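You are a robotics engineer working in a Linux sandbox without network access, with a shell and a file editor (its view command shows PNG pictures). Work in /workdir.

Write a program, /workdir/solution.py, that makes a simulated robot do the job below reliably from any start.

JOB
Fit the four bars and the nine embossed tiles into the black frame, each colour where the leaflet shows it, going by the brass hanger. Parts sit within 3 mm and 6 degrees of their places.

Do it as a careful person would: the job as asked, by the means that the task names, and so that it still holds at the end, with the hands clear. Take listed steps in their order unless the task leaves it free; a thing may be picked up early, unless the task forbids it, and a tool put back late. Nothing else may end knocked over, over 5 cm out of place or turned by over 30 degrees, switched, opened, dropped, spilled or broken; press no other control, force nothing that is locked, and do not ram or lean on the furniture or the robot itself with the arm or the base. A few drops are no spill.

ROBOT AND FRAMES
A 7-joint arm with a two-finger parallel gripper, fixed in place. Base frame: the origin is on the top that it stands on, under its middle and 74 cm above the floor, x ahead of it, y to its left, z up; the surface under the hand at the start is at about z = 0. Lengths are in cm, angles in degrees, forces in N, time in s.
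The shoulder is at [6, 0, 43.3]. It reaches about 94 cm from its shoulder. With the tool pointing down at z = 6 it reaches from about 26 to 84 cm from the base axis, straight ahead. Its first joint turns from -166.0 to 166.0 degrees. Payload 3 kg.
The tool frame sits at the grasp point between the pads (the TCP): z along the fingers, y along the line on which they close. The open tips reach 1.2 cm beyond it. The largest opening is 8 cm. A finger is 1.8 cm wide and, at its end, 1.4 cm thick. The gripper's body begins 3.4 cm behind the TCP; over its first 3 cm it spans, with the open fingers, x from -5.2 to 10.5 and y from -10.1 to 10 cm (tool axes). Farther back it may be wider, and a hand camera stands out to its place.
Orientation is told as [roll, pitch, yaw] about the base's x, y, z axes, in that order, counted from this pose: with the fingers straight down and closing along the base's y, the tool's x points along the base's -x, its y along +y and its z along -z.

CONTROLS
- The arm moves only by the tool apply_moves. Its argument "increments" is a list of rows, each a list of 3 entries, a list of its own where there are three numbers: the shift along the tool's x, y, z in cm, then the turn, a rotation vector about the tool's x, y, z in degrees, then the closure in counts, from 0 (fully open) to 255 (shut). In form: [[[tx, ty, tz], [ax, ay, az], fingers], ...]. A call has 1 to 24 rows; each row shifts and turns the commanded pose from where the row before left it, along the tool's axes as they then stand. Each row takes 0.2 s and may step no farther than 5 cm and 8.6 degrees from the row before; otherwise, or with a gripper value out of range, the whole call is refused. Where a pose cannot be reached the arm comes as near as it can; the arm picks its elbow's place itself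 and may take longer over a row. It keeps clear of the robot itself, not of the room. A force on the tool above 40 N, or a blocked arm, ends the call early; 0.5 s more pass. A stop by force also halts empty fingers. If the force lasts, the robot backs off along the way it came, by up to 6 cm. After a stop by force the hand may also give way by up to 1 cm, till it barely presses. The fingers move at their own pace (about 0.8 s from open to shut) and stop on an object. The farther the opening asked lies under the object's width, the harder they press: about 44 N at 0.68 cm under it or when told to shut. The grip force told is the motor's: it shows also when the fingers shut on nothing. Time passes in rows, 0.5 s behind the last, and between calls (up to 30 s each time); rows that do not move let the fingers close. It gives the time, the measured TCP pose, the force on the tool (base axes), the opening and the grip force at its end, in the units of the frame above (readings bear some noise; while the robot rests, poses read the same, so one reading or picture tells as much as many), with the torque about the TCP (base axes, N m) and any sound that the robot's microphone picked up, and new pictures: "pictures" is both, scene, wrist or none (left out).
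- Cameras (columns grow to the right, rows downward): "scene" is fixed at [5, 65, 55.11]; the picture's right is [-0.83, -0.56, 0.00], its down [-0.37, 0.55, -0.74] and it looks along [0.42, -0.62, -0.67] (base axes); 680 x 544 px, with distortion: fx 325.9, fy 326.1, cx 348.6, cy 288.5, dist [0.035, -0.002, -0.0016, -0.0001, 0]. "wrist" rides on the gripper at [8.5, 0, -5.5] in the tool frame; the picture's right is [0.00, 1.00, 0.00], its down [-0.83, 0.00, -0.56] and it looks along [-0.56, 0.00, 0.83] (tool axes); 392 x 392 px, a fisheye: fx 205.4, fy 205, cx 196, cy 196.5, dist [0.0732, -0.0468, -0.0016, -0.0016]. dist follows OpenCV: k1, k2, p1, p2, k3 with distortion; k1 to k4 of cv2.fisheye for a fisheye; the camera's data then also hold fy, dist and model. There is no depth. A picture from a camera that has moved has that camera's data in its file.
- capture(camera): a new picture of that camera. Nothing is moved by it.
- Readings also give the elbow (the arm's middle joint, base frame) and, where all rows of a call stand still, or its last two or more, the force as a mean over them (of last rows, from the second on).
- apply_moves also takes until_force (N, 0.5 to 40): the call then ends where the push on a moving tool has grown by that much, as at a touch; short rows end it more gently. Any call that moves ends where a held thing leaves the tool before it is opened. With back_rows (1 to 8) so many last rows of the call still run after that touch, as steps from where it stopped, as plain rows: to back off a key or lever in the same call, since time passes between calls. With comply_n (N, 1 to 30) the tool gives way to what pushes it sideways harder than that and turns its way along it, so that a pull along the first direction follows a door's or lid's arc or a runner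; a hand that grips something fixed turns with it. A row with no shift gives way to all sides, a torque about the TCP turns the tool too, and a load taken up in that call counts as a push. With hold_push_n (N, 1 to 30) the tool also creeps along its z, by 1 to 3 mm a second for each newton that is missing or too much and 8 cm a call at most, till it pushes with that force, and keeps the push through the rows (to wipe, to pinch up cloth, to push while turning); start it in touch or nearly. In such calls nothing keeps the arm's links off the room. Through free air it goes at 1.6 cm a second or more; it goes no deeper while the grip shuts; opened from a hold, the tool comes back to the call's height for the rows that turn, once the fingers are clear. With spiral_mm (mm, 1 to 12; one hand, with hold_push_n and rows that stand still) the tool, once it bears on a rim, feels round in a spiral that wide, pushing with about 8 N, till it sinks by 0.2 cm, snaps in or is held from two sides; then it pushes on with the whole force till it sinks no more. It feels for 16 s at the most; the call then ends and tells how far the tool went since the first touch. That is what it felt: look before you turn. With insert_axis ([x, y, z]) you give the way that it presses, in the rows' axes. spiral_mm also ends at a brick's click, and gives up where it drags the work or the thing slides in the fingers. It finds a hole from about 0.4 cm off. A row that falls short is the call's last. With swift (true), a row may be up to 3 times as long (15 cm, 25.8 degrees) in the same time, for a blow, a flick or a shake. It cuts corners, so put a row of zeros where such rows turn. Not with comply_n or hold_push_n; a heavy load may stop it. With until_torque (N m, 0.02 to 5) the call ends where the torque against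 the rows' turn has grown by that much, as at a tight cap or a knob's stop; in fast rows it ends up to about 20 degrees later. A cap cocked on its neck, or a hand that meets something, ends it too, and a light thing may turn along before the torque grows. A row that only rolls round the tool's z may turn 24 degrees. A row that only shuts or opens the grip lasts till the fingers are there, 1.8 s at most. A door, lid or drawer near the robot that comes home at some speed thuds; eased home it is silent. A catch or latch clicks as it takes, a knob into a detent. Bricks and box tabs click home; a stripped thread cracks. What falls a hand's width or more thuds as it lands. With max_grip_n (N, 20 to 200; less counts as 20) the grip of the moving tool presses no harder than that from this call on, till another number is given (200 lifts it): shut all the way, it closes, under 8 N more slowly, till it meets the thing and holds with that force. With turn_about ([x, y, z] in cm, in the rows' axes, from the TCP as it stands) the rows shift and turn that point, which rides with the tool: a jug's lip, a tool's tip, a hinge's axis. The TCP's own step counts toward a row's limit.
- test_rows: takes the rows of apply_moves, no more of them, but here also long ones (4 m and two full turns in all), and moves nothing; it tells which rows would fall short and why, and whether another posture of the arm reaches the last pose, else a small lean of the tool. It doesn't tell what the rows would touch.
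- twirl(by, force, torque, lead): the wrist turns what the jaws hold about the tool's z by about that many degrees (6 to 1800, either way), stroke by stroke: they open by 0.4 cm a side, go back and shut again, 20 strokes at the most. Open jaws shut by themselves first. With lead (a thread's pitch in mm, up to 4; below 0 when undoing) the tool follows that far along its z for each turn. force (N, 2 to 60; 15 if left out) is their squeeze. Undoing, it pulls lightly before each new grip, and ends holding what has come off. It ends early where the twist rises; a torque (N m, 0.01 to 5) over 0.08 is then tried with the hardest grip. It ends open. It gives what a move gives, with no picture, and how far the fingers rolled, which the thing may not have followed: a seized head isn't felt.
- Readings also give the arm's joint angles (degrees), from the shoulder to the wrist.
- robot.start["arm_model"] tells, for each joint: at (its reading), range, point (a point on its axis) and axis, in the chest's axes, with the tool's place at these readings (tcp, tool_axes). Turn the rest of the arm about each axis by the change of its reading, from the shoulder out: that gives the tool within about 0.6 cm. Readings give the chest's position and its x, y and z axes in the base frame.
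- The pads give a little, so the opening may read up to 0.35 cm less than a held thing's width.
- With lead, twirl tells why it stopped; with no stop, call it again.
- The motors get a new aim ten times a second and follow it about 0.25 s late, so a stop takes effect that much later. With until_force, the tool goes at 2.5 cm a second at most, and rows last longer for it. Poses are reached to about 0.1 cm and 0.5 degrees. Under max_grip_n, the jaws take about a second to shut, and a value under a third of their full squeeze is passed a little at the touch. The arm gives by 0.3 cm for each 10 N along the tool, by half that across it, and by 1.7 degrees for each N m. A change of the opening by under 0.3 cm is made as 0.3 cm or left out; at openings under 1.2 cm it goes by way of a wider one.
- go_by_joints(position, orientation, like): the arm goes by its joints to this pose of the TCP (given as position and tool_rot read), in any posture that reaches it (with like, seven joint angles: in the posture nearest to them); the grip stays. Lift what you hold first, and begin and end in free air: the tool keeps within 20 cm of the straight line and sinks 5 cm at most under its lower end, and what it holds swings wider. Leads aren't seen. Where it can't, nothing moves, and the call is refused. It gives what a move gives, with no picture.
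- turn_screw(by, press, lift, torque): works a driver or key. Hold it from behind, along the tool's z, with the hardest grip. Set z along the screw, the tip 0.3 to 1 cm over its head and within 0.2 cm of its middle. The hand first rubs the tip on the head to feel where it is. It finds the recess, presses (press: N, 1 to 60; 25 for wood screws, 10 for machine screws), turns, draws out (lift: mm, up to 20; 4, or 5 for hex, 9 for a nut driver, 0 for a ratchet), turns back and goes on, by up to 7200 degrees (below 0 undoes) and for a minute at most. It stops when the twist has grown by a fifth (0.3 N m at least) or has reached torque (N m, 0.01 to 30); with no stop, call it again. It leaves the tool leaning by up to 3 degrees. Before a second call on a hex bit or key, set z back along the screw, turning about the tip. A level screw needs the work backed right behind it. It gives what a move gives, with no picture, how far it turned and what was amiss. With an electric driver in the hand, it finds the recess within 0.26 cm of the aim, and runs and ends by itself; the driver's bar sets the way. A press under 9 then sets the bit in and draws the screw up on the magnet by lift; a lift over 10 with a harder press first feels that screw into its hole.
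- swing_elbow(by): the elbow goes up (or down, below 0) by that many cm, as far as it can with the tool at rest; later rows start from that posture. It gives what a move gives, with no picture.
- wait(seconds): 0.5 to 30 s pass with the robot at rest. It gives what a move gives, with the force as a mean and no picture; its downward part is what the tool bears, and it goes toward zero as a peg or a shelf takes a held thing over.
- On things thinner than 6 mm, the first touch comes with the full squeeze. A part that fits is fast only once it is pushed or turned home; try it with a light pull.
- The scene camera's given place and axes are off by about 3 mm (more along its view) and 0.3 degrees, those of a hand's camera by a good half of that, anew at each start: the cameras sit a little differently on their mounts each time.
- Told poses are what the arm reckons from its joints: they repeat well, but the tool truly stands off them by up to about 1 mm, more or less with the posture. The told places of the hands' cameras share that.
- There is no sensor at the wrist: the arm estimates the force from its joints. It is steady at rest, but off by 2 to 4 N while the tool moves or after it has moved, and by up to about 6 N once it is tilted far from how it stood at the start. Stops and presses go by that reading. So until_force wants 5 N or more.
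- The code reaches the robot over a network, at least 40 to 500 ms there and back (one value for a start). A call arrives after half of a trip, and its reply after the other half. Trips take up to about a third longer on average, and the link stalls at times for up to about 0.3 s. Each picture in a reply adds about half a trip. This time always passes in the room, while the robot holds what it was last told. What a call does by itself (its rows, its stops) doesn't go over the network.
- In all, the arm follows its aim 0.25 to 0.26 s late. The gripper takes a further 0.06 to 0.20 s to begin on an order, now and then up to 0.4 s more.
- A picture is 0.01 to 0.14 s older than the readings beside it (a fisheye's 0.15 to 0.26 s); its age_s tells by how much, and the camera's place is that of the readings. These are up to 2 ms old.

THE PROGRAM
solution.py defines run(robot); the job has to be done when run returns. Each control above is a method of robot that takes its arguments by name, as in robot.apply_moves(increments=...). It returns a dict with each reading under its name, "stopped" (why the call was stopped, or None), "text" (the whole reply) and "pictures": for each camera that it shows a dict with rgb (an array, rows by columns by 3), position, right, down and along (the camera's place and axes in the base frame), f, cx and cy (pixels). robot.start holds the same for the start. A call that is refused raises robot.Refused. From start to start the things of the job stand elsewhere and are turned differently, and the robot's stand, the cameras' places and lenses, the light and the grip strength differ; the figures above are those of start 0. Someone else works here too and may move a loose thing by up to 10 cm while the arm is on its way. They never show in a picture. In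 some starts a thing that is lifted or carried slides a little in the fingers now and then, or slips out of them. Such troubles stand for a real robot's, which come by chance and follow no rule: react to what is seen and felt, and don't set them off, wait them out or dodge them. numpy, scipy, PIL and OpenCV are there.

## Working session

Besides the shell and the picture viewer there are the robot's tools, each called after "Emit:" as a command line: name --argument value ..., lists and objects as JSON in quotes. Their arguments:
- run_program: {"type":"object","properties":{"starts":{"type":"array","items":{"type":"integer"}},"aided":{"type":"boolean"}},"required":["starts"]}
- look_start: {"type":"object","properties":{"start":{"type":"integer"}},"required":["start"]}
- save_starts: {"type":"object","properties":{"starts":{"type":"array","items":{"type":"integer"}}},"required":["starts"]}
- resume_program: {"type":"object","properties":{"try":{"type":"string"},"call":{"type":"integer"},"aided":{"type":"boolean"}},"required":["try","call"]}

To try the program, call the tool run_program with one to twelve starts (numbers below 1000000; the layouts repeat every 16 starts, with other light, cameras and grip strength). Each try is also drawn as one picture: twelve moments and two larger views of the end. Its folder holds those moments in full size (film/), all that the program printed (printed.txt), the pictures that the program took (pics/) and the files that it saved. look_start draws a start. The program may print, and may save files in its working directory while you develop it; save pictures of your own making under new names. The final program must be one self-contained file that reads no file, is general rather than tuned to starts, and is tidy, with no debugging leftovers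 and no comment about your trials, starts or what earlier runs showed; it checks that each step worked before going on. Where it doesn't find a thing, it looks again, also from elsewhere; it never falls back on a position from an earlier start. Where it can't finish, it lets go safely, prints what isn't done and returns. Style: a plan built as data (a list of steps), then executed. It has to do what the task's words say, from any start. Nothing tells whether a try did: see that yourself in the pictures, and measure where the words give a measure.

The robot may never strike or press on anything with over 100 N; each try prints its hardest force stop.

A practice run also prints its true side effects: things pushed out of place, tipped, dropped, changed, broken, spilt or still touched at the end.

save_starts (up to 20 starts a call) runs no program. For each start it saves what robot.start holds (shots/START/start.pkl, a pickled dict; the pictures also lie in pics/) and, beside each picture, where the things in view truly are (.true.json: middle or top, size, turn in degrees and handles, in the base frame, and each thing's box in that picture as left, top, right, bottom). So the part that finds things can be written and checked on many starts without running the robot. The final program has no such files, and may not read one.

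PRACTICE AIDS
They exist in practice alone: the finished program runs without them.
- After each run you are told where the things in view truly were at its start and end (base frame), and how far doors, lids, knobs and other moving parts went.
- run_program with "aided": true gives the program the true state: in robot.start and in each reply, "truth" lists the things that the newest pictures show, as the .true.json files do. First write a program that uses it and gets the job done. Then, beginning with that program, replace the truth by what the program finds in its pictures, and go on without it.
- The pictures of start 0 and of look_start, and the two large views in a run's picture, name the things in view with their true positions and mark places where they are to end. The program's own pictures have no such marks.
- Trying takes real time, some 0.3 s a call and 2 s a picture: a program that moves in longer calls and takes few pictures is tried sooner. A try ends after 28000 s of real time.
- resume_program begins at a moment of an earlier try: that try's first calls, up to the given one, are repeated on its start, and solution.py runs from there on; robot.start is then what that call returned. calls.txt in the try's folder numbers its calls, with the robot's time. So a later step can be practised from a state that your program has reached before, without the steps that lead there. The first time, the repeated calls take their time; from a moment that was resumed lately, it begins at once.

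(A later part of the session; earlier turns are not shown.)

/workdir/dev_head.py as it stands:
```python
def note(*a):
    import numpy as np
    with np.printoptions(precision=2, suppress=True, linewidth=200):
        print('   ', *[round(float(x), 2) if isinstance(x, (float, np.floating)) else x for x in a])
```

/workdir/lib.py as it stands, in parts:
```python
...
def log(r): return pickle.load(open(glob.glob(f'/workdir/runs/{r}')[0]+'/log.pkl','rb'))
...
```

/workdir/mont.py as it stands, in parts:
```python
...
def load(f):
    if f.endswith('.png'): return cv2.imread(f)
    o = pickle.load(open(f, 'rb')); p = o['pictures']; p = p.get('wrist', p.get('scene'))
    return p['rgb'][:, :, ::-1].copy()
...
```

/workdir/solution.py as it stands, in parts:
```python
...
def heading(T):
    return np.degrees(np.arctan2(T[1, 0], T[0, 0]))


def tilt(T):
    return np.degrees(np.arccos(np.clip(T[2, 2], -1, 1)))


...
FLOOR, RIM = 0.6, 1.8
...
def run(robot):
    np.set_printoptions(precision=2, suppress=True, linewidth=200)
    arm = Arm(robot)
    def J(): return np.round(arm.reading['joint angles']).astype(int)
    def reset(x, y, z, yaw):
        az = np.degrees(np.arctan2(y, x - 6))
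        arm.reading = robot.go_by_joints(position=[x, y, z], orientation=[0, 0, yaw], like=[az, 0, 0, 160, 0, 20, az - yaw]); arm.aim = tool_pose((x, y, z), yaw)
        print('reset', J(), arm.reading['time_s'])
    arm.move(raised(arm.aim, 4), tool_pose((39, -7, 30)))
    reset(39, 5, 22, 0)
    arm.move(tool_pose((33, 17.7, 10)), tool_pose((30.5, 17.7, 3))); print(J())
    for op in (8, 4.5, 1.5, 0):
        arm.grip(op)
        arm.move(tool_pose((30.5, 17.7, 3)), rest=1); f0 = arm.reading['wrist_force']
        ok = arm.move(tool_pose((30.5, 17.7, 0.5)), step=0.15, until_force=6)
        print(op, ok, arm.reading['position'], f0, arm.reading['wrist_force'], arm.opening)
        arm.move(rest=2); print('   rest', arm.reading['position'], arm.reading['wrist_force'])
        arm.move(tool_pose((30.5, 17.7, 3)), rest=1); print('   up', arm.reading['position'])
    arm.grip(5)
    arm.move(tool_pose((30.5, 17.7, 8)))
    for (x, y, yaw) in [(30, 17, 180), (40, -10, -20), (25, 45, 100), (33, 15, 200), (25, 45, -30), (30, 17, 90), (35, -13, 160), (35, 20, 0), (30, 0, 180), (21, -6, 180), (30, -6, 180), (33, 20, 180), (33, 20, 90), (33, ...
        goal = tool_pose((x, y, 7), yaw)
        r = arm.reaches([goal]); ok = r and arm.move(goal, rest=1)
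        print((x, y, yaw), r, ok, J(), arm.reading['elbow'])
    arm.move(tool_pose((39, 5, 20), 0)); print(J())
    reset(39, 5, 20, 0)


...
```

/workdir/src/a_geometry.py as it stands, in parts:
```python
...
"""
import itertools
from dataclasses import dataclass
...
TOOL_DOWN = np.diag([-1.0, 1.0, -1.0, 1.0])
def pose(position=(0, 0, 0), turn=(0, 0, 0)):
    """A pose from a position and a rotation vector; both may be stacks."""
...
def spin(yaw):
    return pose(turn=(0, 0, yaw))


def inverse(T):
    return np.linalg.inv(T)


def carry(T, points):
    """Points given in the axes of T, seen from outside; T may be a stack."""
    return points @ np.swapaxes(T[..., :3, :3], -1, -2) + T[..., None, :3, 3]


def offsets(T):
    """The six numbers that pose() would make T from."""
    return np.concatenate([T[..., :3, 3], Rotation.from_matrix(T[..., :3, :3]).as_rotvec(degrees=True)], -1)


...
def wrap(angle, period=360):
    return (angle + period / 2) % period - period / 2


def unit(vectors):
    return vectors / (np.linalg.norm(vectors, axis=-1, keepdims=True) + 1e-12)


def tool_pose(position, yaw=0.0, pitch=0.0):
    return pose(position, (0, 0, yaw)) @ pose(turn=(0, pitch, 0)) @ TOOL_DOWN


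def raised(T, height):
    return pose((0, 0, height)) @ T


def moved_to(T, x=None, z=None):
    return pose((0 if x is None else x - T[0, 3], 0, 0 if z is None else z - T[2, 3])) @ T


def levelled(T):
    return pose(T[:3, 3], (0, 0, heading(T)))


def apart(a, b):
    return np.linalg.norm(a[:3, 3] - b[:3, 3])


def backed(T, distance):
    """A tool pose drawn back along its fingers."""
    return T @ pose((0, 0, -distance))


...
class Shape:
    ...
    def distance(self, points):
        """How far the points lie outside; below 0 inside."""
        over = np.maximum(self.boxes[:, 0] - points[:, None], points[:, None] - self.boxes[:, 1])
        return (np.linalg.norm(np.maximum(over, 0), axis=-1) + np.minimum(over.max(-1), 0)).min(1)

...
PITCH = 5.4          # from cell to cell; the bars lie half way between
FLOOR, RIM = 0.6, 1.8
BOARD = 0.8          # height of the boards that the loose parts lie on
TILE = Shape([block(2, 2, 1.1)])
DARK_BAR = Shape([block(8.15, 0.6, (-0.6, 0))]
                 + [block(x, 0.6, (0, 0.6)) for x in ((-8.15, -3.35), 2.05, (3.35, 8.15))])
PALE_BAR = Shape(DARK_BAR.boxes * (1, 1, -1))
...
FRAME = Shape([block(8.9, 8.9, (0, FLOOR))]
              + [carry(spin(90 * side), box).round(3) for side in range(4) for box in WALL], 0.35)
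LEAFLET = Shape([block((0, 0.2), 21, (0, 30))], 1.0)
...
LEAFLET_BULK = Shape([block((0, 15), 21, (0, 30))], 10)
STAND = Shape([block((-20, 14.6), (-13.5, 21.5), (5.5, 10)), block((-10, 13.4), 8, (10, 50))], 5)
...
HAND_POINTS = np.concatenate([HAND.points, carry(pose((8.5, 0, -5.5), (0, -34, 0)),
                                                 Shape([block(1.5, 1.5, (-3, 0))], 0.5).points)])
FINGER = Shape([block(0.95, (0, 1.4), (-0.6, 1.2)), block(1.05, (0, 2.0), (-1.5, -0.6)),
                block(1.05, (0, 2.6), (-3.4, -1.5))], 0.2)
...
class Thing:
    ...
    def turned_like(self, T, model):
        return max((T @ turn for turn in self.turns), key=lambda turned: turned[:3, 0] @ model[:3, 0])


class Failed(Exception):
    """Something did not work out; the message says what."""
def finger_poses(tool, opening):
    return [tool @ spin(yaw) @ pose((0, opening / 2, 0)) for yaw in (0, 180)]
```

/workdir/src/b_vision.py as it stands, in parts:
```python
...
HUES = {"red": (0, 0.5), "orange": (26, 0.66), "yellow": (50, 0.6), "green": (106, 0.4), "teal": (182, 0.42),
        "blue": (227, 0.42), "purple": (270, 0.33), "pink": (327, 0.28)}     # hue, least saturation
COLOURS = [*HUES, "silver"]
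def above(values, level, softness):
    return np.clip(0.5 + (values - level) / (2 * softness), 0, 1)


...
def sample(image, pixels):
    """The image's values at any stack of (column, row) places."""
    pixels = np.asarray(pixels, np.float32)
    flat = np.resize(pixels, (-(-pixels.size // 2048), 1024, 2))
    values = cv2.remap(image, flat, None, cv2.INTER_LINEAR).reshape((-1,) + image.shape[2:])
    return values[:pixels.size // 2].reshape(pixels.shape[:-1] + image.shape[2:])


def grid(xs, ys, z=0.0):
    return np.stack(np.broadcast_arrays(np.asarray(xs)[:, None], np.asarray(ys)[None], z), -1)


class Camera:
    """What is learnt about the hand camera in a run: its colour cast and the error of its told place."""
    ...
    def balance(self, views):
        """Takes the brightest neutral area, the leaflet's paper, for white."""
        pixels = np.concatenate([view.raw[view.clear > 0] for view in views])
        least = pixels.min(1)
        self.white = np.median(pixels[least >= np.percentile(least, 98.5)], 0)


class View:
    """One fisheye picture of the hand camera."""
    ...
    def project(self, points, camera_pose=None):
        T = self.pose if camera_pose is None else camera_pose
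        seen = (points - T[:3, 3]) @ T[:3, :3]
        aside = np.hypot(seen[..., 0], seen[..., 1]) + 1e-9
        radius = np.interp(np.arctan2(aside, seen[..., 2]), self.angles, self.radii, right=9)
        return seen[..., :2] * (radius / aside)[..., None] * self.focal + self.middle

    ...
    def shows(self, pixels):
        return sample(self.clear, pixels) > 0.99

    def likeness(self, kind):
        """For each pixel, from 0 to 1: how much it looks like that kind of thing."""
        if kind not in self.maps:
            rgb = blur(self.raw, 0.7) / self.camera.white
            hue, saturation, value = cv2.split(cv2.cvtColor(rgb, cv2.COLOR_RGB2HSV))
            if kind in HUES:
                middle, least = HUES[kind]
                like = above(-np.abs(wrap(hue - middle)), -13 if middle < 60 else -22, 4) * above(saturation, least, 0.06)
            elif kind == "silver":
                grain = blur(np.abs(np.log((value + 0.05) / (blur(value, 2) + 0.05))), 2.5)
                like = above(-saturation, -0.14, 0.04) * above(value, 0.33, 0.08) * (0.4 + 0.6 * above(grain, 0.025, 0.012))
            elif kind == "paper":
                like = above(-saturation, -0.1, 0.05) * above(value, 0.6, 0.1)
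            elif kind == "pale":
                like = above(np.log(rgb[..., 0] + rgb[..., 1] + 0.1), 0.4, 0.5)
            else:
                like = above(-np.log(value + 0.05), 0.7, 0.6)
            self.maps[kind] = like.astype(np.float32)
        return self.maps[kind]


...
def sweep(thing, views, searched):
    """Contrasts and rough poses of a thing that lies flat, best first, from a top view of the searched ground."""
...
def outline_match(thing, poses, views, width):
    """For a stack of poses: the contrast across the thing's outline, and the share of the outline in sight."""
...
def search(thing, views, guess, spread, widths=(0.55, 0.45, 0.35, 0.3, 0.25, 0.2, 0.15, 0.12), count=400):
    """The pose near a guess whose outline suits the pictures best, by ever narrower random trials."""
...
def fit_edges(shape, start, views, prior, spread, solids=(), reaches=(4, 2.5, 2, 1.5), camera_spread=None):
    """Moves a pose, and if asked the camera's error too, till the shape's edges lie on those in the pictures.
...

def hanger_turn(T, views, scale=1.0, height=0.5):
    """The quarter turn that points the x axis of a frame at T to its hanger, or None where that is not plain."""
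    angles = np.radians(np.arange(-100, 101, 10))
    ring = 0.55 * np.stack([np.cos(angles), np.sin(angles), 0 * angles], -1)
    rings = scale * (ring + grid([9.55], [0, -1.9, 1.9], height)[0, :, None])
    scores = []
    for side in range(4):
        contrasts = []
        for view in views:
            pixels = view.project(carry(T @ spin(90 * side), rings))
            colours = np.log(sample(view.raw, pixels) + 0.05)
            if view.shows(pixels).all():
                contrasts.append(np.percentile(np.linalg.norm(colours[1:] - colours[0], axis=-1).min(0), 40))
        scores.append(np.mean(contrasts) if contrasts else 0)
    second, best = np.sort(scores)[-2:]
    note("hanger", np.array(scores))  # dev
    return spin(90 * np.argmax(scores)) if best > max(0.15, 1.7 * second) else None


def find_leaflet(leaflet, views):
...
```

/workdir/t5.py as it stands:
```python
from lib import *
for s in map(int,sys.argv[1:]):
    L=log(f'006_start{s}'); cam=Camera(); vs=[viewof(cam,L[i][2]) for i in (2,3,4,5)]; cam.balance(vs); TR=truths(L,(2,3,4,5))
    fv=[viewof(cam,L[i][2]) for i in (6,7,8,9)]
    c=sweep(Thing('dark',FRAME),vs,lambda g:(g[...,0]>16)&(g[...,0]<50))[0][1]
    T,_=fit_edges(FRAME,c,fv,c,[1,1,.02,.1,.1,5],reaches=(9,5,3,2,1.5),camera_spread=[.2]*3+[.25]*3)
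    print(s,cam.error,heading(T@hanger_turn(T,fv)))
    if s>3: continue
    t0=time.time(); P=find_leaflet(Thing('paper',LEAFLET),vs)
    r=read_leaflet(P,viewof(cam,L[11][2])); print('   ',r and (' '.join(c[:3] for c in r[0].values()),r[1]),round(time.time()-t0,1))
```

```bash
cd /workdir; export OMP_NUM_THREADS=1; python3 - <<'E'
s=open('src/b_vision.py').read()
s=s.replace('''            colours = np.log(sample(view.raw, pixels) + 0.05)
            if view.shows(pixels).all():
                contrasts.append(np.percentile(np.linalg.norm(colours[1:] - colours[0], axis=-1).min(0), 40))
''','''            colours = np.log(sample(view.raw, pixels) + 0.05)
            _, green, blue = (colours[0] - colours[1:]).T
            if view.shows(pixels).all():
                contrasts.append(np.percentile((green - blue + 0.5 * np.abs(green)).min(1), 40))
''').replace("max(0.15, 1.7 * second)","max(0.1, 2 * second)")
open('src/b_vision.py','w').write(s)
E
python3 t5.py 0 1 4 5 > v/o1.txt & python3 t5.py 2 3 9 13 > v/o2.txt; wait; cat v/o1.txt v/o2.txt | grep hanger
cat > src/c_arm.py <<'E'

# ---------------------------------------------------------------- the arm

SHOULDER = np.array([6.0, 0.0, 43.3])
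YAW_MIDDLE = 45      # the middle of the wrist's range, counted from the way the arm points
FULL_OPENING = 8.0


def azimuth(T):
    x, y, _ = T[:3, 3] - SHOULDER
    return np.degrees(np.arctan2(y, x))


def cramp(T):
    """By how much the wrist comes nearer to the shoulder than the elbow likes."""
    wrist = backed(T, 20.7)[:3, 3] - SHOULDER
    inward = np.cross(T[:3, 2], np.cross(wrist * (1, 1, 0), T[:3, 2]))
    return max(0.0, 22 - np.linalg.norm(wrist - 8.8 * unit(inward)))


def yaw_and_lean(T):
    """Splits a tool pose's turn into a yaw that the wrist can wind to and the lean that is left."""
    turn = Rotation.from_matrix((T @ TOOL_DOWN)[:3, :3])
    yaw = 2 * np.degrees(np.arctan2(*turn.as_quat()[2:]))
    middle = azimuth(T) + YAW_MIDDLE
    return middle + wrap(yaw - middle), offsets(spin(-yaw) @ T @ TOOL_DOWN)[3:]


def between(start, end, step=4.5, turn=8.0):
    """Tool poses on a straight line after start, up to end."""
    (yaw0, lean0), (yaw1, lean1) = yaw_and_lean(start), yaw_and_lean(end)
    shift = end[:3, 3] - start[:3, 3]
    count = int(max(np.linalg.norm(shift) / step, (abs(yaw1 - yaw0) + np.linalg.norm(lean1 - lean0)) / turn)) + 1
    return [pose(start[:3, 3] + t * shift, (0, 0, yaw0 + t * (yaw1 - yaw0)))
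            @ pose(turn=lean0 + t * (lean1 - lean0)) @ TOOL_DOWN for t in np.arange(1, count + 1) / count]


def along(stops, **pace):
    return [T for start, end in zip(stops, stops[1:]) for T in between(start, end, **pace)]


class Arm:
    """Moves the tool to poses in the base frame and keeps the last readings."""

    def __init__(self, robot):
        self.robot = robot
        self.reading = robot.start
        self.aim = self.tool
        self.asked = FULL_OPENING

    @property
    def tool(self):
        T = pose(self.reading["position"])
        T[:3, :3] = Rotation.from_euler("xyz", self.reading["tool_rot"], degrees=True).as_matrix()
        return T @ TOOL_DOWN

    @property
    def opening(self):
        return self.reading["opening"]

    def rows(self, poses):
        closure = int(round(255 * (1 - self.asked / FULL_OPENING)))
        steps = [offsets(inverse(a) @ b).tolist() for a, b in zip([self.aim] + poses, poses)]
        return [[step[:3], step[3:], closure] for step in steps]

    def reaches(self, stops):
        try:
            answer = self.robot.test_rows(increments=self.rows(along([self.aim, *stops], step=25, turn=60)))
        except self.robot.Refused:
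            return False
        return "fall short" not in answer["text"]

    def move(self, *stops, step=4.5, turn=8.0, rest=0, picture=False, **guards):
        """Goes through the stops and rests for some rows; tells whether it got there."""
        poses = along([self.aim, *stops], step=step, turn=turn)
        poses += (poses[-1:] or [self.aim]) * rest
        while poses:
            batch, poses = poses[:24], poses[24:]
            extra = {"pictures": "wrist"} if picture and not poses else {}
            self.reading = self.robot.apply_moves(increments=self.rows(batch), **guards, **extra)
            self.aim = batch[-1]
            if self.reading["stopped"] or "out of reach" in self.reading["text"]:
                self.aim = self.tool
                return False
        if apart(self.aim, self.tool) > 0.2:
            self.aim = self.tool
        return True

    def settle(self, goal, tries=5):
        """Goes to a pose and takes out what the joints' friction leaves over."""
        self.move(goal, step=1, rest=1)
        for _ in range(tries):
            miss = inverse(goal) @ self.tool
            if np.abs(offsets(miss) / (0.03, 0.03, 0.1, 0.5, 0.5, 0.25)).max() < 1:
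                break
            self.aim = self.aim @ pose(*(0.7 * offsets(inverse(self.aim) @ goal @ miss)).reshape(2, 3))
            self.move(goal, rest=1)

    def grip(self, opening):
        self.asked = opening
        self.move(rest=1)
        self.move(rest=2)

    def unfold(self):
        """Takes up the plain posture, elbow high and wrist straight, where the tool is."""
        way, (yaw, _) = azimuth(self.aim), yaw_and_lean(self.aim)
        turn = Rotation.from_matrix((self.aim @ TOOL_DOWN)[:3, :3]).as_euler("xyz", degrees=True)
        try:
            self.reading = self.robot.go_by_joints(position=self.aim[:3, 3].tolist(), orientation=turn.tolist(),
                                                   like=[way, 0, 0, 160, 0, 20, way - yaw])
        except self.robot.Refused:
            return
        self.aim = self.tool
E
cat > src/d_bench.py <<'E'

# ---------------------------------------------------------------- room to move

class Bench:
    """What is known of the things on the table, and the room that they leave the hand."""

    def __init__(self):
        self.leaflet = Thing("paper", LEAFLET)
        self.frame = Thing("dark", FRAME)
        self.parts = [Thing(kind, shape) for kind, shape in [("dark", DARK_BAR), ("pale", PALE_BAR)] * 2]
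        self.parts += [Thing(colour, TILE) for colour in COLOURS]

    def put_frame(self, T):
        self.frame.pose = T
        for part in self.parts:
            if part.slot is not None:
                part.pose = T @ part.slot

    def solids(self, but=None):
        return [(thing.shape, thing.pose) for thing in [self.frame, *self.parts]
                if thing is not but and thing.pose is not None]

    def gap(self, points, but=None):
        """How near the points come to the table and the things that lie on it."""
        nearest = points[:, 2].min()
        for shape, T in self.solids(but):
            local = (points - T[:3, 3]) @ T[:3, :3]
            local = local[((local > shape.low - 1.5) & (local < shape.high + 1.5)).all(1)]
            if len(local):
                nearest = min(nearest, shape.distance(local).min())
        return nearest

    def spare(self, tool, opening, held=None, grip=None, margin=0.15):
        """The room that the hand, and a part held at grip, have beyond their margins; below 0 means too near."""
        body = carry(tool, HAND_POINTS)
        tips = np.concatenate([carry(T, FINGER.points) for T in finger_poses(tool, opening)])
        if grip is not None:
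            tips = np.concatenate([tips, carry(tool @ grip, held.shape.points)])
        everything = np.concatenate([body, tips])
        spares = [STAND.distance(everything).min() - 0.6, body[:, 2].min() - BOARD - 0.6,
                  self.gap(body, held) - 0.35 - margin, self.gap(tips, held) - margin]
        if self.leaflet.pose is not None:
            spares.append(LEAFLET_BULK.distance(carry(inverse(self.leaflet.pose), everything)).min() - 0.9)
        return min(spares)

    def clear(self, stops, *hand, least=0.0, **margin):
        return all(self.spare(T, *hand, **margin) >= least for T in along(stops, step=2, turn=10))

    def routes(self, start, goal, *hand):
        """Lists of stops that lead clear of everything to the goal, low and direct ones first."""
        least = min(0, self.spare(start, *hand, margin=0.5), self.spare(goal, *hand, margin=0.5)) - 0.05
        found = []
        for rise, lane in itertools.product((0, 1.5, 5), (None, 33, 29, 38)):
            level = max(start[2, 3], goal[2, 3]) + rise
            stops = [moved_to(T, x, level) for T, x in ((start, None), (start, lane), (goal, lane), (goal, None))]
            stops = [T for T, before in zip(stops + [goal], [start] + stops) if not np.allclose(T, before)] or [goal]
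            way = along([start, *stops], step=2, turn=10)
            found.append((rise + 0.05 * len(way) + 0.15 * sum(cramp(T) for T in way), stops))
        for _, stops in sorted(found, key=lambda entry: entry[0]):
            if self.clear([start, *stops], *hand, least=least, margin=0.5):
                yield stops

    def open_ground(self, thing, ground):
        """Where on the ground a thing may lie: off the robot's stand, the leaflet and the other things."""
        points = ground.reshape(-1, 3)
        free = STAND.distance(points * (1, 1, 0) + (0, 0, 8)) > 1
        if self.leaflet.pose is not None:
            ahead, aside, _ = carry(inverse(levelled(self.leaflet.pose)), points).T
            free &= (ahead < -0.5) | (np.abs(aside) > 23 + ahead)
        return free.reshape(ground.shape[:-1])


# ---------------------------------------------------------------- grasps

LOOK_BACK = 6.0      # the hand looks at a part from this far behind its grasp
CARRY = {TILE: 4.0, DARK_BAR: 3.0, PALE_BAR: 3.0}     # height of a carried part's underside


@dataclass
class Transfer:
    """A way to take a part and set it down."""
    approach: list      # stops up to the place to look from
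    hold: np.ndarray    # the tool in the part's axes
    opening: float
    goal: np.ndarray    # the part's pose when set down
    drop: float         # it is let go this far above that


def holds(part):
    """Tool poses in a part's axes that put the pads on two of its sides, each with a cost."""
    tile = part.shape is TILE
    leans = [(0, pitch) for pitch in (0, 10, -10, 20, -20, 28, -28, 36, -36)] + ([] if tile else [(14, 0), (-14, 0)])
    shifts = (0, 0.8, -0.8) if tile else (0, 0.8, -0.8, 5.4, -5.4)
    for turn, (roll, pitch), shift, depth in itertools.product(part.turns, leans, shifts, (1.3, 0.8) if tile else (0.9,)):
        heel = 0.95 * np.sin(np.radians(abs(pitch)))
        if depth - heel > 0.55:
            tips = pose((shift, 0, part.shape.high[2] - depth + heel), (roll, pitch, 0))
            yield (0.1 * abs(pitch) + 0.3 * abs(roll) + 1.5 * np.sqrt(abs(shift)) + 3 * (1.3 - depth),
                   backed(turn @ tips @ TOOL_DOWN, 1.2))


def winding(*tools):
    """A cost for turning the wrist from each of these poses to the next, and for nearing its ends."""
    yaws = np.array([yaw_and_lean(T)[0] - azimuth(T) - YAW_MIDDLE for T in tools])
    return np.abs(np.diff(yaws)).sum() / 200 + np.maximum(np.abs(yaws[1:]) - 135, 0).sum() / 10


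def lifted(part, tool, grip):
    """The tool drawn back along its fingers till the part is at carrying height."""
    low = carry(tool @ grip, part.shape.corners)[:, 2].min()
    return backed(tool, max(CARRY[part.shape] - low, 1.5) / -tool[2, 2])


def hovering(part, goal, grip):
    """The tool with the part at carrying height over its goal."""
    return raised(goal, CARRY[part.shape] - goal[2, 3] - part.shape.low[2]) @ inverse(grip)


def release_opening(part):
    return part.width + 0.7


def lowest_drop(bench, part, goal, grip):
    """How far above its goal a part has to be let go for the fingers to clear its neighbours; None if too far."""
    for drop in (0.05, 0.3, 0.5, 0.7, 0.9):
        stops = [raised(goal, drop + height) @ inverse(grip) for height in (0, 0, 5)]
        if bench.clear(stops, release_opening(part), part):
            return drop
    return None


def transfers(bench, part, goals, start, opening):
    """Ways to bring a part to one of the goals that touch nothing else, best first, each with all its stops."""
    options = []
    for cost, hold in holds(part):
        grasp = part.pose @ hold
        for goal in [goal @ turn for goal in goals for turn in part.turns]:
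            tools = backed(grasp, LOOK_BACK), hovering(part, goal, inverse(hold))
            options.append((cost + winding(start, *tools) + 0.25 * sum(map(cramp, tools)), len(options), hold, goal, None))
    heapq.heapify(options)
    widths = {}
    while options:
        cost, number, hold, goal, drop = heapq.heappop(options)
        grasp, grip = part.pose @ hold, inverse(hold)
        look, lift, hover = backed(grasp, LOOK_BACK), lifted(part, grasp, grip), hovering(part, goal, grip)
        if id(hold) not in widths:
            widths[id(hold)] = next((part.width + play for play in (1.4, 0.8)
                                     if bench.clear([look, grasp], part.width + play)), None)
        width = widths[id(hold)]
        if width is None:
            continue
        if drop is None:
            drop = lowest_drop(bench, part, goal, grip)
            if drop is not None:
                heapq.heappush(options, (cost + 2 * drop + 2 * (part.width + 1.4 - width), number, hold, goal, drop))
            continue
        approach = next(bench.routes(start, look, max(opening, width)), None)
        carriage = next(bench.routes(lift, hover, part.width, part, grip), None)
        if approach and carriage:
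            yield (Transfer(approach, hold, width, goal, drop),
                   [*approach, grasp, lift, *carriage, raised(goal, drop) @ grip])
E
sed -i 's/^import itertools/import heapq\nimport itertools/' src/a_geometry.py
```

```text
    hanger [0.14 0.02 0.03 0.02]
    hanger [ 0.34  0.01 -0.   -0.  ]
    hanger [0.13 0.02 0.02 0.03]
    hanger [0.25 0.   0.   0.  ]
    hanger [0.19 0.02 0.02 0.  ]
    hanger [ 0.01 -0.01  0.03  0.12]
    hanger [0.13 0.02 0.   0.03]
    hanger [ 0.31 -0.   -0.    0.01]
    hanger [ 0.18  0.02 -0.01  0.  ]
    hanger [0.39 0.01 0.   0.  ]
    hanger [ 0.2   0.02 -0.   -0.01]
    hanger [0.1  0.01 0.02 0.01]
```

```bash
cd /workdir; export OMP_NUM_THREADS=1; sed -i 's/max(0.1, 2 \* second)/max(0.055, 2 * second)/' src/b_vision.py; python3 - <<'E'
s=open('src/d_bench.py').read()
a=s.index('@dataclass\nclass Transfer'); b=s.index('def winding')
s=s[:a]+'''@dataclass
class Transfer:
    """A way to take a part and set it down."""
    source: np.ndarray      # the part's pose, turned so that the fingers close along its y
    hold: np.ndarray        # the open tool in the part's axes
    grip: np.ndarray        # the part in the shut tool's axes
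    goal: np.ndarray        # the part's pose when set down
    opening: float = None
    drop: float = None      # it is let go this far above the goal
    approach: list = None   # stops up to the place to look from


def holds(shape):
    """Cost, hold and grip of each way to put the pads on the sides of a part."""
    leans = [(0, pitch) for pitch in (0, 10, -10, 20, -20, 28, -28, 36, -36)]
    shifts, depths = (0, 0.8, -0.8), (1.3, 0.8)
    if shape is not TILE:
        leans += itertools.product((8, -8, 15, -15), (0, 10, -10))
        shifts, depths = shifts + (5.4, -5.4), (0.9,)
    for (roll, pitch), shift, depth in itertools.product(leans, shifts, depths):
        heel = 0.95 * np.sin(np.radians(abs(pitch)))
        if depth - heel > 0.55:
            hold = backed(pose((shift, 0, shape.high[2] - depth + heel), (0, pitch, 0)) @ TOOL_DOWN, 1.2)
            cost = 0.1 * abs(pitch) + 0.3 * abs(roll) + 1.5 * np.sqrt(abs(shift)) + 3 * (depths[0] - depth)
            yield cost, pose((0, 0, 0.012 * abs(roll)), (roll, 0, 0)) @ hold, inverse(hold)


'''+s[b:]
a=s.index('def transfers')
s=s[:a]+'''def transfers(bench, part, goals, start, opening):
    """Ways to bring a part to one of the goals that touch nothing else, best first, each with all its stops."""
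    queue, widths = [], {}
    for turn, (cost, hold, grip) in itertools.product(part.turns, holds(part.shape)):
        source = part.pose @ turn
        for goal in [goal @ turn for goal in goals for turn in part.turns]:
            tools = backed(source @ hold, LOOK_BACK), hovering(part, goal, grip)
            heapq.heappush(queue, (cost + winding(start, *tools) + 0.25 * sum(map(cramp, tools)), len(queue),
                                   Transfer(source, hold, grip, goal)))
    while queue:
        cost, number, way = heapq.heappop(queue)
        grasp = way.source @ way.hold
        look, lift = backed(grasp, LOOK_BACK), lifted(part, grasp, way.grip)
        if way.drop is None:
            if grasp.tobytes() not in widths:
                widths[grasp.tobytes()] = next((part.width + play for play in (1.4, 0.8)
                                                if bench.clear([look, grasp], part.width + play)), None)
            way.opening = widths[grasp.tobytes()]
            way.drop = way.opening and lowest_drop(bench, part, way.goal, way.grip)
            if way.drop:
                heapq.heappush(queue, (cost + 2 * way.drop + 2 * (part.width + 1.4 - way.opening), number, way))
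            continue
        way.approach = next(bench.routes(start, look, max(opening, way.opening)), None)
        carriage = next(bench.routes(lift, hovering(part, way.goal, way.grip), part.width, part, way.grip), None)
        if way.approach and carriage:
            yield way, [*way.approach, grasp, lift, *carriage, raised(way.goal, way.drop) @ inverse(way.grip)]
'''
s=s.replace('''        return all(self.spare(T, *hand, **margin) >= least for T in along(stops, step=2, turn=10))''','''        return all(self.spare(T, *hand, **margin) >= least for T in reversed(along(stops, step=2, turn=10)))''')
s=s.replace('''        stops = [raised(goal, drop + height) @ inverse(grip) for height in (0, 0, 5)]''','''        stops = [raised(goal, drop + height) @ inverse(grip) for height in (6, 0)]''')
open('src/d_bench.py','w').write(s)
E
cat > src/f_plan.py <<'E'

# ---------------------------------------------------------------- the plan

@dataclass
class Step:
    """Fit a part of this kind at this pose in the frame's axes, whose x points to the hanger."""
    kind: str
    slot: np.ndarray


def make_plan(colours, pale_towards_hanger):
    """The leaflet's order: dark bars, pale bars, then the tiles row by row from the hanger's side."""
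    yaw = 0 if pale_towards_hanger else 90
    bars = [Step(kind, spin(turn) @ pose((0, side * PITCH / 2, FLOOR + 0.6)))
            for kind, turn in (("dark", yaw - 90), ("pale", yaw)) for side in (1, -1)]
    tiles = [Step(colours[row, column], pose((PITCH * row, PITCH * column, FLOOR + 1.1)))
             for row in (1, 0, -1) for column in (1, -1, 0)]
    return bars + tiles
E
cat >> lib.py <<'E'
import json
COL=dict(zip(itertools.product((1,0,-1),repeat=2),'red blue yellow green silver pink purple orange teal'.split()))
def true_bench(s):
    TR=[]
    for f in glob.glob(f'/workdir/shots/{s}/pics/*scene*.true.json'):
        j=json.load(open(f)); TR+= j if isinstance(j,list) else j.get('things',j.get('truth'))
    b=Bench()
    for t in TR:
        n=t['name']; c=np.array(t['centre'])
        if n=='tile frame': T=pose(c*(1,1,0),(0,0,t['yaw']+90)); b.frame.pose=T@pose((-.65,0,0))
        elif 'leaflet' in n: b.leaflet.pose=pose(c*(1,1,0),(0,0,t['yaw']+90))@pose((-9.65,0,.55),(0,29.4,0))
        elif 'board' not in n:
            p=next((p for p in b.parts if p.pose is None and n.startswith(p.kind)),None)
            if p: p.pose=pose(c,(0,0,t['yaw']))
    return b
E
cat > t6.py <<'E'
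from lib import *
for s in map(int,sys.argv[1:]):
    b=true_bench(s); start=tool_pose((33,15,8)); out=[]; t0=time.time()
    for st in make_plan(COL,True):
        p=next((p for p in b.parts if p.kind==st.kind and p.slot is None and p.pose is not None),None)
        if p is None: out.append(st.kind[:3]+' ?'); continue
        r=next(transfers(b,p,[b.frame.pose@st.slot],start,4.7),None)
        if r is None: out.append(f'{st.kind[:3]} NONE {p.pose[:2,3]}')
        else:
            w=r[0]; o=offsets(w.hold@TOOL_DOWN); start=raised(r[1][-1],5); tip=(w.hold@pose((0,0,1.2)))[:3,3]
            if abs(o[3:]).max()>1 or abs(tip[0])>.1 or w.opening<p.width+1: out.append(f'{st.kind[:3]} r{o[3]:.0f} p{o[4]:.0f} x{tip[0]:.1f} o{w.opening:.1f} d{w.drop}')
        p.slot=st.slot; b.put_frame(b.frame.pose)
    print(s,f'{time.time()-t0:.0f}s',' | '.join(out))
E
python3 t6.py 0 1 2 3 4 5 6 7 > v/o1.txt & python3 t6.py 8 9 10 11 12 13 14 15 > v/o2.txt; wait; cat v/o1.txt v/o2.txt
```

```text
0 14s gre r0 p20 x0.0 o5.4 d0.5 | sil NONE [37.5  3.6] | tea r0 p28 x0.0 o5.4 d0.5 | ora NONE [ 42.  -14.3]
1 13s pal r0 p20 x5.4 o2.6 d0.05 | gre r0 p36 x0.8 o5.4 d0.5 | pin r0 p28 x0.0 o5.4 d0.5 | sil NONE [38.8  7.3] | pur r0 p10 x0.0 o5.4 d0.5 | tea r0 p36 x0.0 o5.4 d0.5 | ora NONE [35.2 -6.3]
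2 11s gre r0 p-10 x0.0 o5.4 d0.5 | sil NONE [41.6 13.9] | ora NONE [42.  -5.8]
3 13s gre r0 p20 x0.0 o5.4 d0.5 | pin r0 p28 x0.0 o5.4 d0.5 | sil NONE [37.4 10.3] | tea r0 p28 x0.0 o5.4 d0.5 | ora NONE [39.4 -9.7]
4 13s gre r0 p20 x0.0 o5.4 d0.5 | pin r0 p-10 x0.0 o5.4 d0.5 | sil NONE [42.  -1.6] | tea r0 p36 x0.0 o5.4 d0.5 | ora NONE [ 42.9 -15.1]
5 13s gre r0 p28 x0.0 o5.4 d0.5 | pin r0 p20 x0.0 o5.4 d0.5 | sil NONE [35.7 19.4] | tea r0 p28 x0.0 o5.4 d0.5 | ora NONE [35.9 -7.4]
6 15s blu NONE [28.4 15.8] | gre r0 p-10 x0.0 o5.4 d0.5 | sil NONE [35.9 15.4] | tea r0 p-10 x0.0 o5.4 d0.5 | ora NONE [42.4 -5.4]
7 13s dar r0 p0 x5.4 o2.6 d0.05 | gre r0 p-10 x0.0 o5.4 d0.5 | sil NONE [42.2 18.8] | ora NONE [42.3 -1. ]
8 14s sil NONE [36.4 13.3] | ora NONE [43. -6.]
9 14s gre r0 p28 x0.0 o5.4 d0.5 | pin r0 p-10 x0.0 o5.4 d0.5 | sil NONE [35.6 15.1] | tea r0 p28 x0.0 o5.4 d0.5 | ora NONE [42.9 -1. ]
10 13s gre r0 p20 x0.0 o5.4 d0.5 | pin r0 p-10 x0.0 o5.4 d0.5 | sil NONE [36.8  5.5] | tea r0 p-10 x0.0 o5.4 d0.5 | ora NONE [ 41.2 -14. ]
11 13s sil NONE [40.5  0.6] | tea r0 p20 x0.0 o5.4 d0.5 | ora NONE [ 37.5 -24.4]
12 11s gre r0 p28 x0.0 o5.4 d0.5 | pin r0 p-10 x0.0 o5.4 d0.5 | sil NONE [40.5  5.8] | tea r0 p-10 x0.0 o5.4 d0.5 | ora NONE [ 38.4 -10.9]
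13 21s gre NONE [ 22.2 -21.7] | pin NONE [22.6 -8.2] | sil NONE [35.8 -2.2] | pur NONE [ 29.  -13.3] | tea r0 p20 x0.0 o5.4 d0.5 | ora NONE [ 42.1 -20.3]
14 13s gre r0 p-28 x0.0 o5.4 d0.5 | pin r0 p-28 x0.0 o5.4 d0.5 | sil NONE [34.4 10.2] | tea r0 p-28 x0.0 o5.4 d0.9 | ora NONE [ 37.4 -16.4]
15 13s blu r0 p10 x0.0 o5.4 d0.5 | gre r0 p20 x0.0 o5.4 d0.5 | pin r0 p-20 x0.0 o5.4 d0.5 | sil NONE [38.9 12. ] | tea r0 p28 x0.0 o5.4 d0.5 | ora NONE [ 42.6 -11.1]
```

```bash
cd /workdir; export OMP_NUM_THREADS=1; python3 - <<'E'
s=open('src/d_bench.py').read()
s=s.replace("(1.3, 0.8)\n","(1.3, 0.7)\n").replace("if depth - heel > 0.55:","if depth - heel > 0.52:").replace("0.25 * sum(map(cramp","0.1 * sum(map(cramp")
s=s.replace('''    def open_ground(self, thing, ground):''','''    def open_ground(self, ground):''').replace("off the robot's stand, the leaflet and the other things.","off the robot's stand and the leaflet.")
s=s.replace('''

# ---------------------------------------------------------------- grasps
''','''
    def free_spots(self, part, views):
        """Poses on level ground with room all round where a part can be set down for a while, nearest first."""
        length, width, half_height = part.shape.high + (1, 1, 0)
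        patch = grid(np.linspace(-length, length, 15), np.linspace(-width, width, 7), BOARD).reshape(-1, 3)
        spots = []
        for x, y, yaw in itertools.product(range(26, 40, 2), range(-24, 70, 2), (0,) if part.shape is TILE else (0, 90)):
            points = carry(pose((x, y, 0), (0, 0, yaw)), patch)
            view = min(views, key=lambda view: abs(view.pose[1, 3] - y))
            pixels = view.project(points)
            wood = sample(view.likeness("wood"), pixels).mean()
            if abs(wood - 0.5) > 0.46 and view.shows(pixels).all() and self.gap(points + (0, 0, 0.8), part) > 1.4:
                spots.append(pose((x, y, half_height + (BOARD if wood < 0.5 else 0)), (0, 0, yaw)))
        return sorted(spots, key=lambda T: apart(T, part.pose) + 3 * abs(T[0, 3] - 32))


# ---------------------------------------------------------------- grasps
''')
open('src/d_bench.py','w').write(s)
s=open('src/b_vision.py').read()
s=s.replace('''            elif kind == "pale":''','''            elif kind == "wood":
                like = above(-np.abs(hue - 35), -16, 4) * above(saturation, 0.16, 0.04)
            elif kind == "pale":''')
s=s.replace('''def hanger_turn(''','''def refine(thing, views, guess, spread, solids):
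    """A thing's pose near a guess, and a grade from 0 to 1 for how well the pictures bear it out."""
    T, support = fit_edges(thing.shape, search(thing, views, guess, spread), views, guess, spread, solids, (2.5, 2, 1.5))
    return T, support * outline_match(thing, T[None], views, 0.2)[0][0]


def hanger_turn(''')
open('src/b_vision.py','w').write(s)
E
cat > src/e_job.py <<'E'

# ---------------------------------------------------------------- skills

FRAME_SPREAD = (1, 1, 0.03, 0.1, 0.1, 5)      # how far a pose may be off: x, y, z, then the turns about them
LOOSE_SPREAD = {TILE: (0.5, 0.5, 0.4, 7, 7, 12), DARK_BAR: (1, 0.4, 0.3, 2, 3, 3), PALE_BAR: (1, 0.4, 0.3, 2, 3, 3)}
HELD_SPREAD = (0.5, 0.05, 0.3, 0.7, 5, 0.5)
SEATED_SPREAD = (0.15, 0.15, 0.3, 3, 3, 2)


class Job:
    def __init__(self, robot):
        self.arm, self.camera, self.bench = Arm(robot), Camera(), Bench()
        self.held = self.grip = None
        self.overview = []
        self.surveys = 0

    # ------------------------------------------------------------ getting about

    @property
    def hand(self):
        return (self.held.width, self.held, self.grip) if self.held else (max(self.arm.opening, self.arm.asked),)

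    def go(self, *stops, **options):
        if not self.arm.move(*stops, **options):
            raise Failed(self.arm.reading["stopped"] or "the arm fell short")

    def look(self, *stops):
        self.go(*stops, rest=3, picture=True)
        return View(self.camera, self.arm.reading["pictures"]["wrist"], self.arm.tool, self.arm.opening)

    def route(self, goal):
        for stops in itertools.islice(self.bench.routes(self.arm.aim, goal, *self.hand), 4):
            if self.arm.reaches(stops):
                return stops
        return None

    def route_or_unfold(self, goal):
        stops = self.route(goal)
        if stops is None:
            self.unfold()
            stops = self.route(goal)
        if stops is None:
            raise Failed("no clear way for the hand")
        return stops

    def unfold(self):
        """Goes up into free air and straightens the arm's posture there."""
        y = np.clip(self.arm.aim[1, 3], -12, 50)
        x = SHOULDER[0] + np.sqrt(max(33 ** 2 - y ** 2, 24 ** 2))
        for yaw in (yaw_and_lean(self.arm.aim)[0], 60, 0):
            stops = self.route(tool_pose((x, y, 18), yaw))
            if stops:
                self.go(*stops)
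                break
        if self.arm.tool[2, 3] > 15:
            self.arm.unfold()
        note("unfolded", np.round(self.arm.reading["joint angles"]))  # dev

    def back_off(self):
        """Lets go and draws the hand up."""
        if self.arm.asked == 0:
            self.arm.grip(max(self.arm.opening, self.held.width if self.held else 0) + 0.7)
        self.held = self.grip = None
        self.arm.move(backed(self.arm.aim, max(7 - self.arm.aim[2, 3], 0)), step=2)

    # ------------------------------------------------------------ looking

    def survey(self):
        """Pictures of the whole table from above; each survey takes them from other places than the last."""
        shift, yaw = ((0, 0), (-7, 20), (7, -20))[self.surveys % 3]
        self.surveys += 1
        places = [tool_pose((x, y + shift, 25), yaw, 12) for x, y in ((35, -10), (35, 12), (32, 34), (28, 56))]
        if self.arm.aim[1, 3] > 23:
            places.reverse()
        self.arm.asked = self.arm.asked if self.held else FULL_OPENING
        if self.bench.leaflet.pose is None:
            self.go(raised(self.arm.aim, max(29 - self.arm.aim[2, 3], 1)))
            self.overview = [self.look(place) for place in places]
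        else:
            self.overview = [self.look(*self.route_or_unfold(place)) for place in places]

    def find_frame(self):
        """Finds the frame in the survey, then studies it from all round for its hanger and the camera's error."""
        frame = self.bench.frame
        fits = [fit_edges(FRAME, guess, self.overview, guess, FRAME_SPREAD, self.seated_on(guess), (5, 3, 2))
                for _, guess in sweep(frame, self.overview, self.bench.open_ground)[:3]]
        T, support = max(fits, key=lambda fit: fit[1], default=(None, 0))
        if support < 0.55:
            raise Failed("the frame is not in sight")
        T = T if frame.pose is None else frame.turned_like(T, frame.pose)
        self.bench.put_frame(T)
        views = []
        for yaw in azimuth(T) + np.array([-70, 5, 80, 155]):
            stops = self.route(tool_pose((*T[:2, 3], 11), yaw) @ pose((-2.5, 0, 0)))
            if stops:
                views.append(self.look(*stops))
        if len(views) < 2:
            raise Failed("the frame can't be seen from all round")
        T, support = fit_edges(FRAME, T, views, pose(T[:3, 3] * (1, 1, 0), (0, 0, heading(T))), FRAME_SPREAD,
                               self.bench.solids(frame), (8, 5, 3, 2, 1.5), (0.2,) * 3 + (0.25,) * 3)
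        turn = hanger_turn(T, views)
        note("frame", len(views), offsets(T), support, self.camera.error)  # dev
        if support < 0.7 or turn is None:
            raise Failed("the frame's hanger is not in sight")
        self.bench.put_frame(T @ turn)

    def seated_on(self, T):
        return [(part.shape, T @ part.slot) for part in self.bench.parts if part.slot is not None]

    def find_parts(self):
        """Finds the loose parts in the survey."""
        loose = [part for part in self.bench.parts if part.slot is None]
        for part in loose:
            part.pose = None
        rough = {}
        for part in sorted(loose, key=lambda part: part.kind not in HUES):
            if part.kind not in rough:
                rough[part.kind] = sweep(part, self.overview, self.bench.open_ground)
            core = grid(np.linspace(-0.7, 0.7, 9) * part.shape.high[0], [0]).reshape(-1, 3)

            def vacant(T):
                return np.mean([self.bench.gap(point[None]) > 0 for point in carry(T, core)]) > 0.6

            found = []
            for contrast, guess in itertools.islice((entry for entry in rough[part.kind] if vacant(entry[1])), 4):
                T, grade = refine(part, self.overview, guess, LOOSE_SPREAD[part.shape], self.bench.solids())
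                if vacant(T) and contrast * grade > 0.05:
                    found.append((contrast * grade, T))
            part.pose = max(found, key=lambda entry: entry[0], default=(0, None))[1]
            note(part.name, part.pose is not None and offsets(part.pose), np.array([f[0] for f in found]))  # dev

    def read_leaflet(self):
        T = self.bench.leaflet.pose
        for ahead, aside, pitch in ((-6, -15, -10), (-8, -12, 0), (-4, -18, -15)):
            stops = self.route(levelled(T) @ tool_pose((ahead, aside, 17.5), 0, pitch))
            layout = stops and read_leaflet(T, self.look(*stops))
            if layout:
                return layout
        raise Failed("the leaflet can't be read")

    def see_frame(self, view):
        """Brings the frame's pose up to date from a close picture."""
        frame = self.bench.frame
        solids = self.bench.solids(frame)
        flat = pose(frame.pose[:3, 3] * (1, 1, 0), (0, 0, heading(frame.pose)))
        T, support = fit_edges(FRAME, flat, [view], flat, FRAME_SPREAD, solids, (5, 3, 2, 1.5))
        note("  frame", offsets(inverse(frame.pose) @ T), support)  # dev
        if support < 0.55:
            raise Failed("the frame is not where it was")
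        self.bench.put_frame(T)

    def see_grip(self, view):
        """Measures how the part lies in the fingers."""
        part = self.held
        T, grade = refine(part, [view], view.tool @ self.grip, HELD_SPREAD, self.bench.solids(part))
        note("  grip", offsets(inverse(view.tool @ self.grip) @ T), grade)  # dev
        if grade < 0.12:
            raise Failed(f"the {part.name} is not seen in the fingers")
        part.pose, self.grip = T, inverse(view.tool) @ T

    # ------------------------------------------------------------ handling

    def choose(self, part, goals):
        """The best way to bring a part to one of the goals that the arm can follow, or None."""
        ways = transfers(self.bench, part, goals, self.arm.aim, self.arm.opening)
        return next((way for way, stops in itertools.islice(ways, 25) if self.arm.reaches(stops)), None)

    def pick(self, part, way):
        arm = self.arm
        arm.asked = way.opening
        view = self.look(*way.approach)
        T, grade = refine(part, [view], way.source, np.multiply(LOOSE_SPREAD[part.shape], 0.6), self.bench.solids(part))
        note("  seen", offsets(inverse(way.source) @ T), grade, np.round(arm.reading["joint angles"]))  # dev
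        if grade < 0.2 or apart(T, way.source) > 1.2:
            raise Failed(f"the {part.name} is not where it was")
        part.pose = levelled(T) if tilt(T) < 4.5 else T
        grasp = part.pose @ way.hold
        self.go(backed(grasp, 3.5))
        self.go(grasp, step=0.5, until_force=8)
        arm.grip(0)
        if abs(arm.opening - part.width + 0.1) > 0.35:
            raise Failed(f"the fingers missed the {part.name}")
        self.held, self.grip, part.pose = part, way.grip, None
        self.go(lifted(part, arm.aim, way.grip), step=1.5)

    def insert(self, slot):
        """Lowers the held part into its place in the frame and lets go."""
        arm, part = self.arm, self.held
        stops = self.route_or_unfold(hovering(part, self.bench.frame.pose @ slot, self.grip))
        for attempt in range(6):
            view = self.look(*stops)
            self.see_grip(view)
            self.see_frame(view)
            goal = self.bench.frame.pose @ slot
            drop = lowest_drop(self.bench, part, goal, self.grip)
            if drop is None:
                raise Failed(f"the {part.name} lies askew in the fingers")
            seated = goal @ inverse(self.grip)
            arm.settle(raised(seated, RIM - FLOOR + 0.25))
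            note("  settled", offsets(inverse(raised(seated, 1.45)) @ arm.tool), drop)  # dev
            went_in = arm.move(raised(seated, drop), step=0.15, rest=1, until_force=5)
            note("  in", went_in, offsets(inverse(seated) @ arm.tool), np.array(arm.reading["wrist_force"]))  # dev
            if arm.tool[2, 3] - seated[2, 3] < drop + 0.15:
                break
            stops = [raised(seated, RIM - FLOOR + 0.7)]
        else:
            raise Failed(f"the {part.name} does not go in")
        arm.grip(release_opening(part))
        self.held = self.grip = None
        part.slot, part.pose = slot, goal

    def set_down(self, goal):
        """Puts the held part down on a free spot."""
        part = self.held
        self.go(*self.route_or_unfold(hovering(part, goal, self.grip)))
        self.arm.move(raised(goal, -0.3) @ inverse(self.grip), step=0.3, until_force=6)
        part.pose = self.arm.tool @ self.grip
        self.back_off()

    def seating(self, part, view):
        """How a fitted part lies against its place: the six offsets, or None where it is not seen there."""
        place = self.bench.frame.pose @ part.slot
        T, support = fit_edges(part.shape, place, [view], place, SEATED_SPREAD, self.bench.solids(part), (4, 3, 2, 1.5))
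        note("  seat", part.name, offsets(inverse(place) @ T), support)  # dev
        return offsets(inverse(place) @ T) if support > 0.5 else None

    def fit(self, step):
        """Does one step of the plan."""
        bench = self.bench
        parts = [part for part in bench.parts if part.kind == step.kind and part.slot is None and part.pose is not None]
        if not parts:
            raise Failed(f"no {step.kind} part is in sight")
        part = min(parts, key=lambda part: apart(part.pose, bench.frame.pose))
        way = self.choose(part, [bench.frame.pose @ step.slot])
        if way is None:
            aside = self.choose(part, bench.free_spots(part, self.overview)[:9:4])
            if aside is None:
                raise Failed(f"no way to take the {part.name}")
            note("staging", offsets(aside.hold @ TOOL_DOWN), aside.goal[:3, 3])  # dev
            self.pick(part, aside)
            self.set_down(aside.goal)
            way = self.choose(part, [bench.frame.pose @ step.slot])
            if way is None:
                raise Failed(f"no way to fit the {part.name}")
        note(part.name, offsets(way.hold @ TOOL_DOWN), way.opening, way.drop, self.arm.reading["time_s"])  # dev
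        self.pick(part, way)
        self.insert(inverse(bench.frame.pose) @ way.goal)
        view = self.look(raised(self.arm.aim, 5.5))
        self.see_frame(view)
        self.seating(part, view)
E
cat > src/g_run.py <<'E'


def run(robot):
    job = Job(robot)
    job.survey()
    job.camera.balance(job.overview)
    job.bench.leaflet.pose = find_leaflet(job.bench.leaflet, job.overview)
    job.find_frame()
    job.find_parts()
    plan = make_plan(*job.read_leaflet())
    for step in plan:
        for attempt in range(3):
            try:
                job.fit(step)
                break
            except Failed as trouble:
                print("FAILED", step.kind, trouble)
                if job.held:
                    return
                job.back_off()
                job.survey()
                job.find_parts()
    job.back_off()
E
cat > build.sh <<'E'
#!/bin/bash
cd /workdir
if [ "$1" = final ]; then cat src/*.py | grep -v '# dev$' > solution.py; else cat src/*.py dev_head.py dev_tail.py > solution.py; fi
python3 -m py_compile solution.py && wc -l solution.py
E
chmod +x build.sh; cat > dev_tail.py <<'E'


class _Log:
    def __init__(s, robot):
        s._r = robot; s.start = robot.start; s.Refused = robot.Refused; s.log = [('start', {}, robot.start)]
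    def __getattr__(s, name):
        f = getattr(s._r, name)
        def call(**kw):
            try:
                out = f(**kw)
            except s.Refused as e:
                s.log.append((name, kw, 'refused ' + str(e))); print('      !!', len(s.log) - 1, name, 'refused', e); raise
            s.log.append((name, kw, out))
            extra = [l for l in out['text'].split('\n') if l.split(':')[0] not in ('time_s', 'position', 'tool_rot', 'wrist_force', 'moment', 'opening', 'gripper_force', 'joint angles', 'elbow', 'chest position', 'chest axes', 'every row is in reach', 'taken', 'mean force', "joints allow a turn about the tool's z of")]
            if extra: print('      ##', len(s.log) - 1, name, ' | '.join(extra)[:130])
            return out
        return call
_run = run
def run(robot):
    import pickle, sys, traceback, builtins
    log = _Log(robot); lines = []; g = globals()
    def _print(*a):
        lines.append(f'{len(log.log) - 1:4d} ' + ' '.join(str(x) for x in a))
    g['print'] = _print
    try:
        _run(log)
    except Exception:
        _print('CRASH', traceback.format_exc())
    finally:
        pickle.dump(log.log, open('log.pkl', 'wb')); open('notes.txt', 'w').write('\n'.join(lines) + '\n')
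        builtins.print('\n'.join(l[:150] if 'CRASH' not in l else l[-700:] for l in lines if l[5] != ' ')[-900:])
E
./build.sh
```

```text
1114 solution.py
```

Emit:
run_program --starts '[0]' --aided true

```text
start 0: the program ran to its end; ended at 46 s after 25 calls; force stops 0; side effects: none; picture: runs/009_start0/film.png
truly, at the start (base frame, cm): tile frame middle [31.1, 17.7, 0.9], turned -88.0 degrees; dark bar middle [20.9, 40.7, 1.4], turned -80.0 degrees; dark bar middle [30.2, 50.1, 1.4], turned -83.0 degrees; pale bar middle [25.2, 45.9, 1.4], turned 104.0 degrees; pale bar middle [40.8, 47.2, 1.4], turned 114.0 degrees; purple embossed tile middle [33.0, -6.9, 1.9], turned -56.0 degrees; orange embossed tile middle [42.0, -14.3, 1.9], turned 14.0 degrees; teal embossed tile middle [21.1, -6.0, 1.9], turned -88.0 degrees; green embossed tile middle [21.4, -13.6, 1.9], turned -88.0 degrees; silver embossed tile middle [37.5, 3.6, 1.9], turned -177.0 degrees; pink embossed tile middle [20.9, 1.6, 1.9], turned -88.0 degrees; red embossed tile middle [40.5, -5.4, 1.9], turned 147.0 degrees; blue embossed tile middle [28.5, 1.8, 1.9], turned -88.0 degrees; yellow embossed tile middle [31.4, -20.2, 1.8], turned -121.0 degrees; inked tile board middle [29.7, -6.7, 0.4], turned -88.0 degrees; tile panel leaflet middle [57.6, 20.2, 13.3], turned -87.0 degrees
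truly, at the end (base frame, cm): tile frame middle [31.1, 17.7, 0.9], turned -88.0 degrees; dark bar middle [20.9, 40.7, 1.4], turned -80.0 degrees; dark bar middle [30.2, 50.1, 1.4], turned -83.0 degrees; pale bar middle [25.2, 45.9, 1.4], turned 104.0 degrees; pale bar middle [40.8, 47.2, 1.4], turned 114.0 degrees; purple embossed tile middle [33.0, -6.9, 1.9], turned -56.0 degrees; teal embossed tile middle [21.1, -6.0, 1.9], turned -88.0 degrees; green embossed tile middle [21.4, -13.6, 1.9], turned -88.0 degrees; silver embossed tile middle [37.5, 3.6, 1.9], turned -177.0 degrees; pink embossed tile middle [20.9, 1.6, 1.9], turned -88.0 degrees; red embossed tile middle [40.5, -5.4, 1.9], turned 147.0 degrees; blue embossed tile middle [28.5, 1.8, 1.9], turned -88.0 degrees; yellow embossed tile middle [31.4, -20.2, 1.8], turned -121.0 degrees; inked tile board middle [29.7, -6.7, 0.4], turned -88.0 degrees; tile panel leaflet middle [57.6, 20.2, 13.3], turned -87.0 degrees; frame bar board middle [28.6, 50.9, 0.4], turned -83.0 degrees
  25 CRASH Traceback (most recent call last):
  File "solution.py", line 1109, in run
    _run(log)
    ~~~~^^^^^
  File "solution.py", line 1066, in run
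    plan = make_plan(*job.read_leaflet())
                      ~~~~~~~~~~~~~~~~^^
  File "solution.py", line 927, in read_leaflet
    raise Failed("the leaflet can't be read")
<run_path>.Failed: the leaflet can't be read
```

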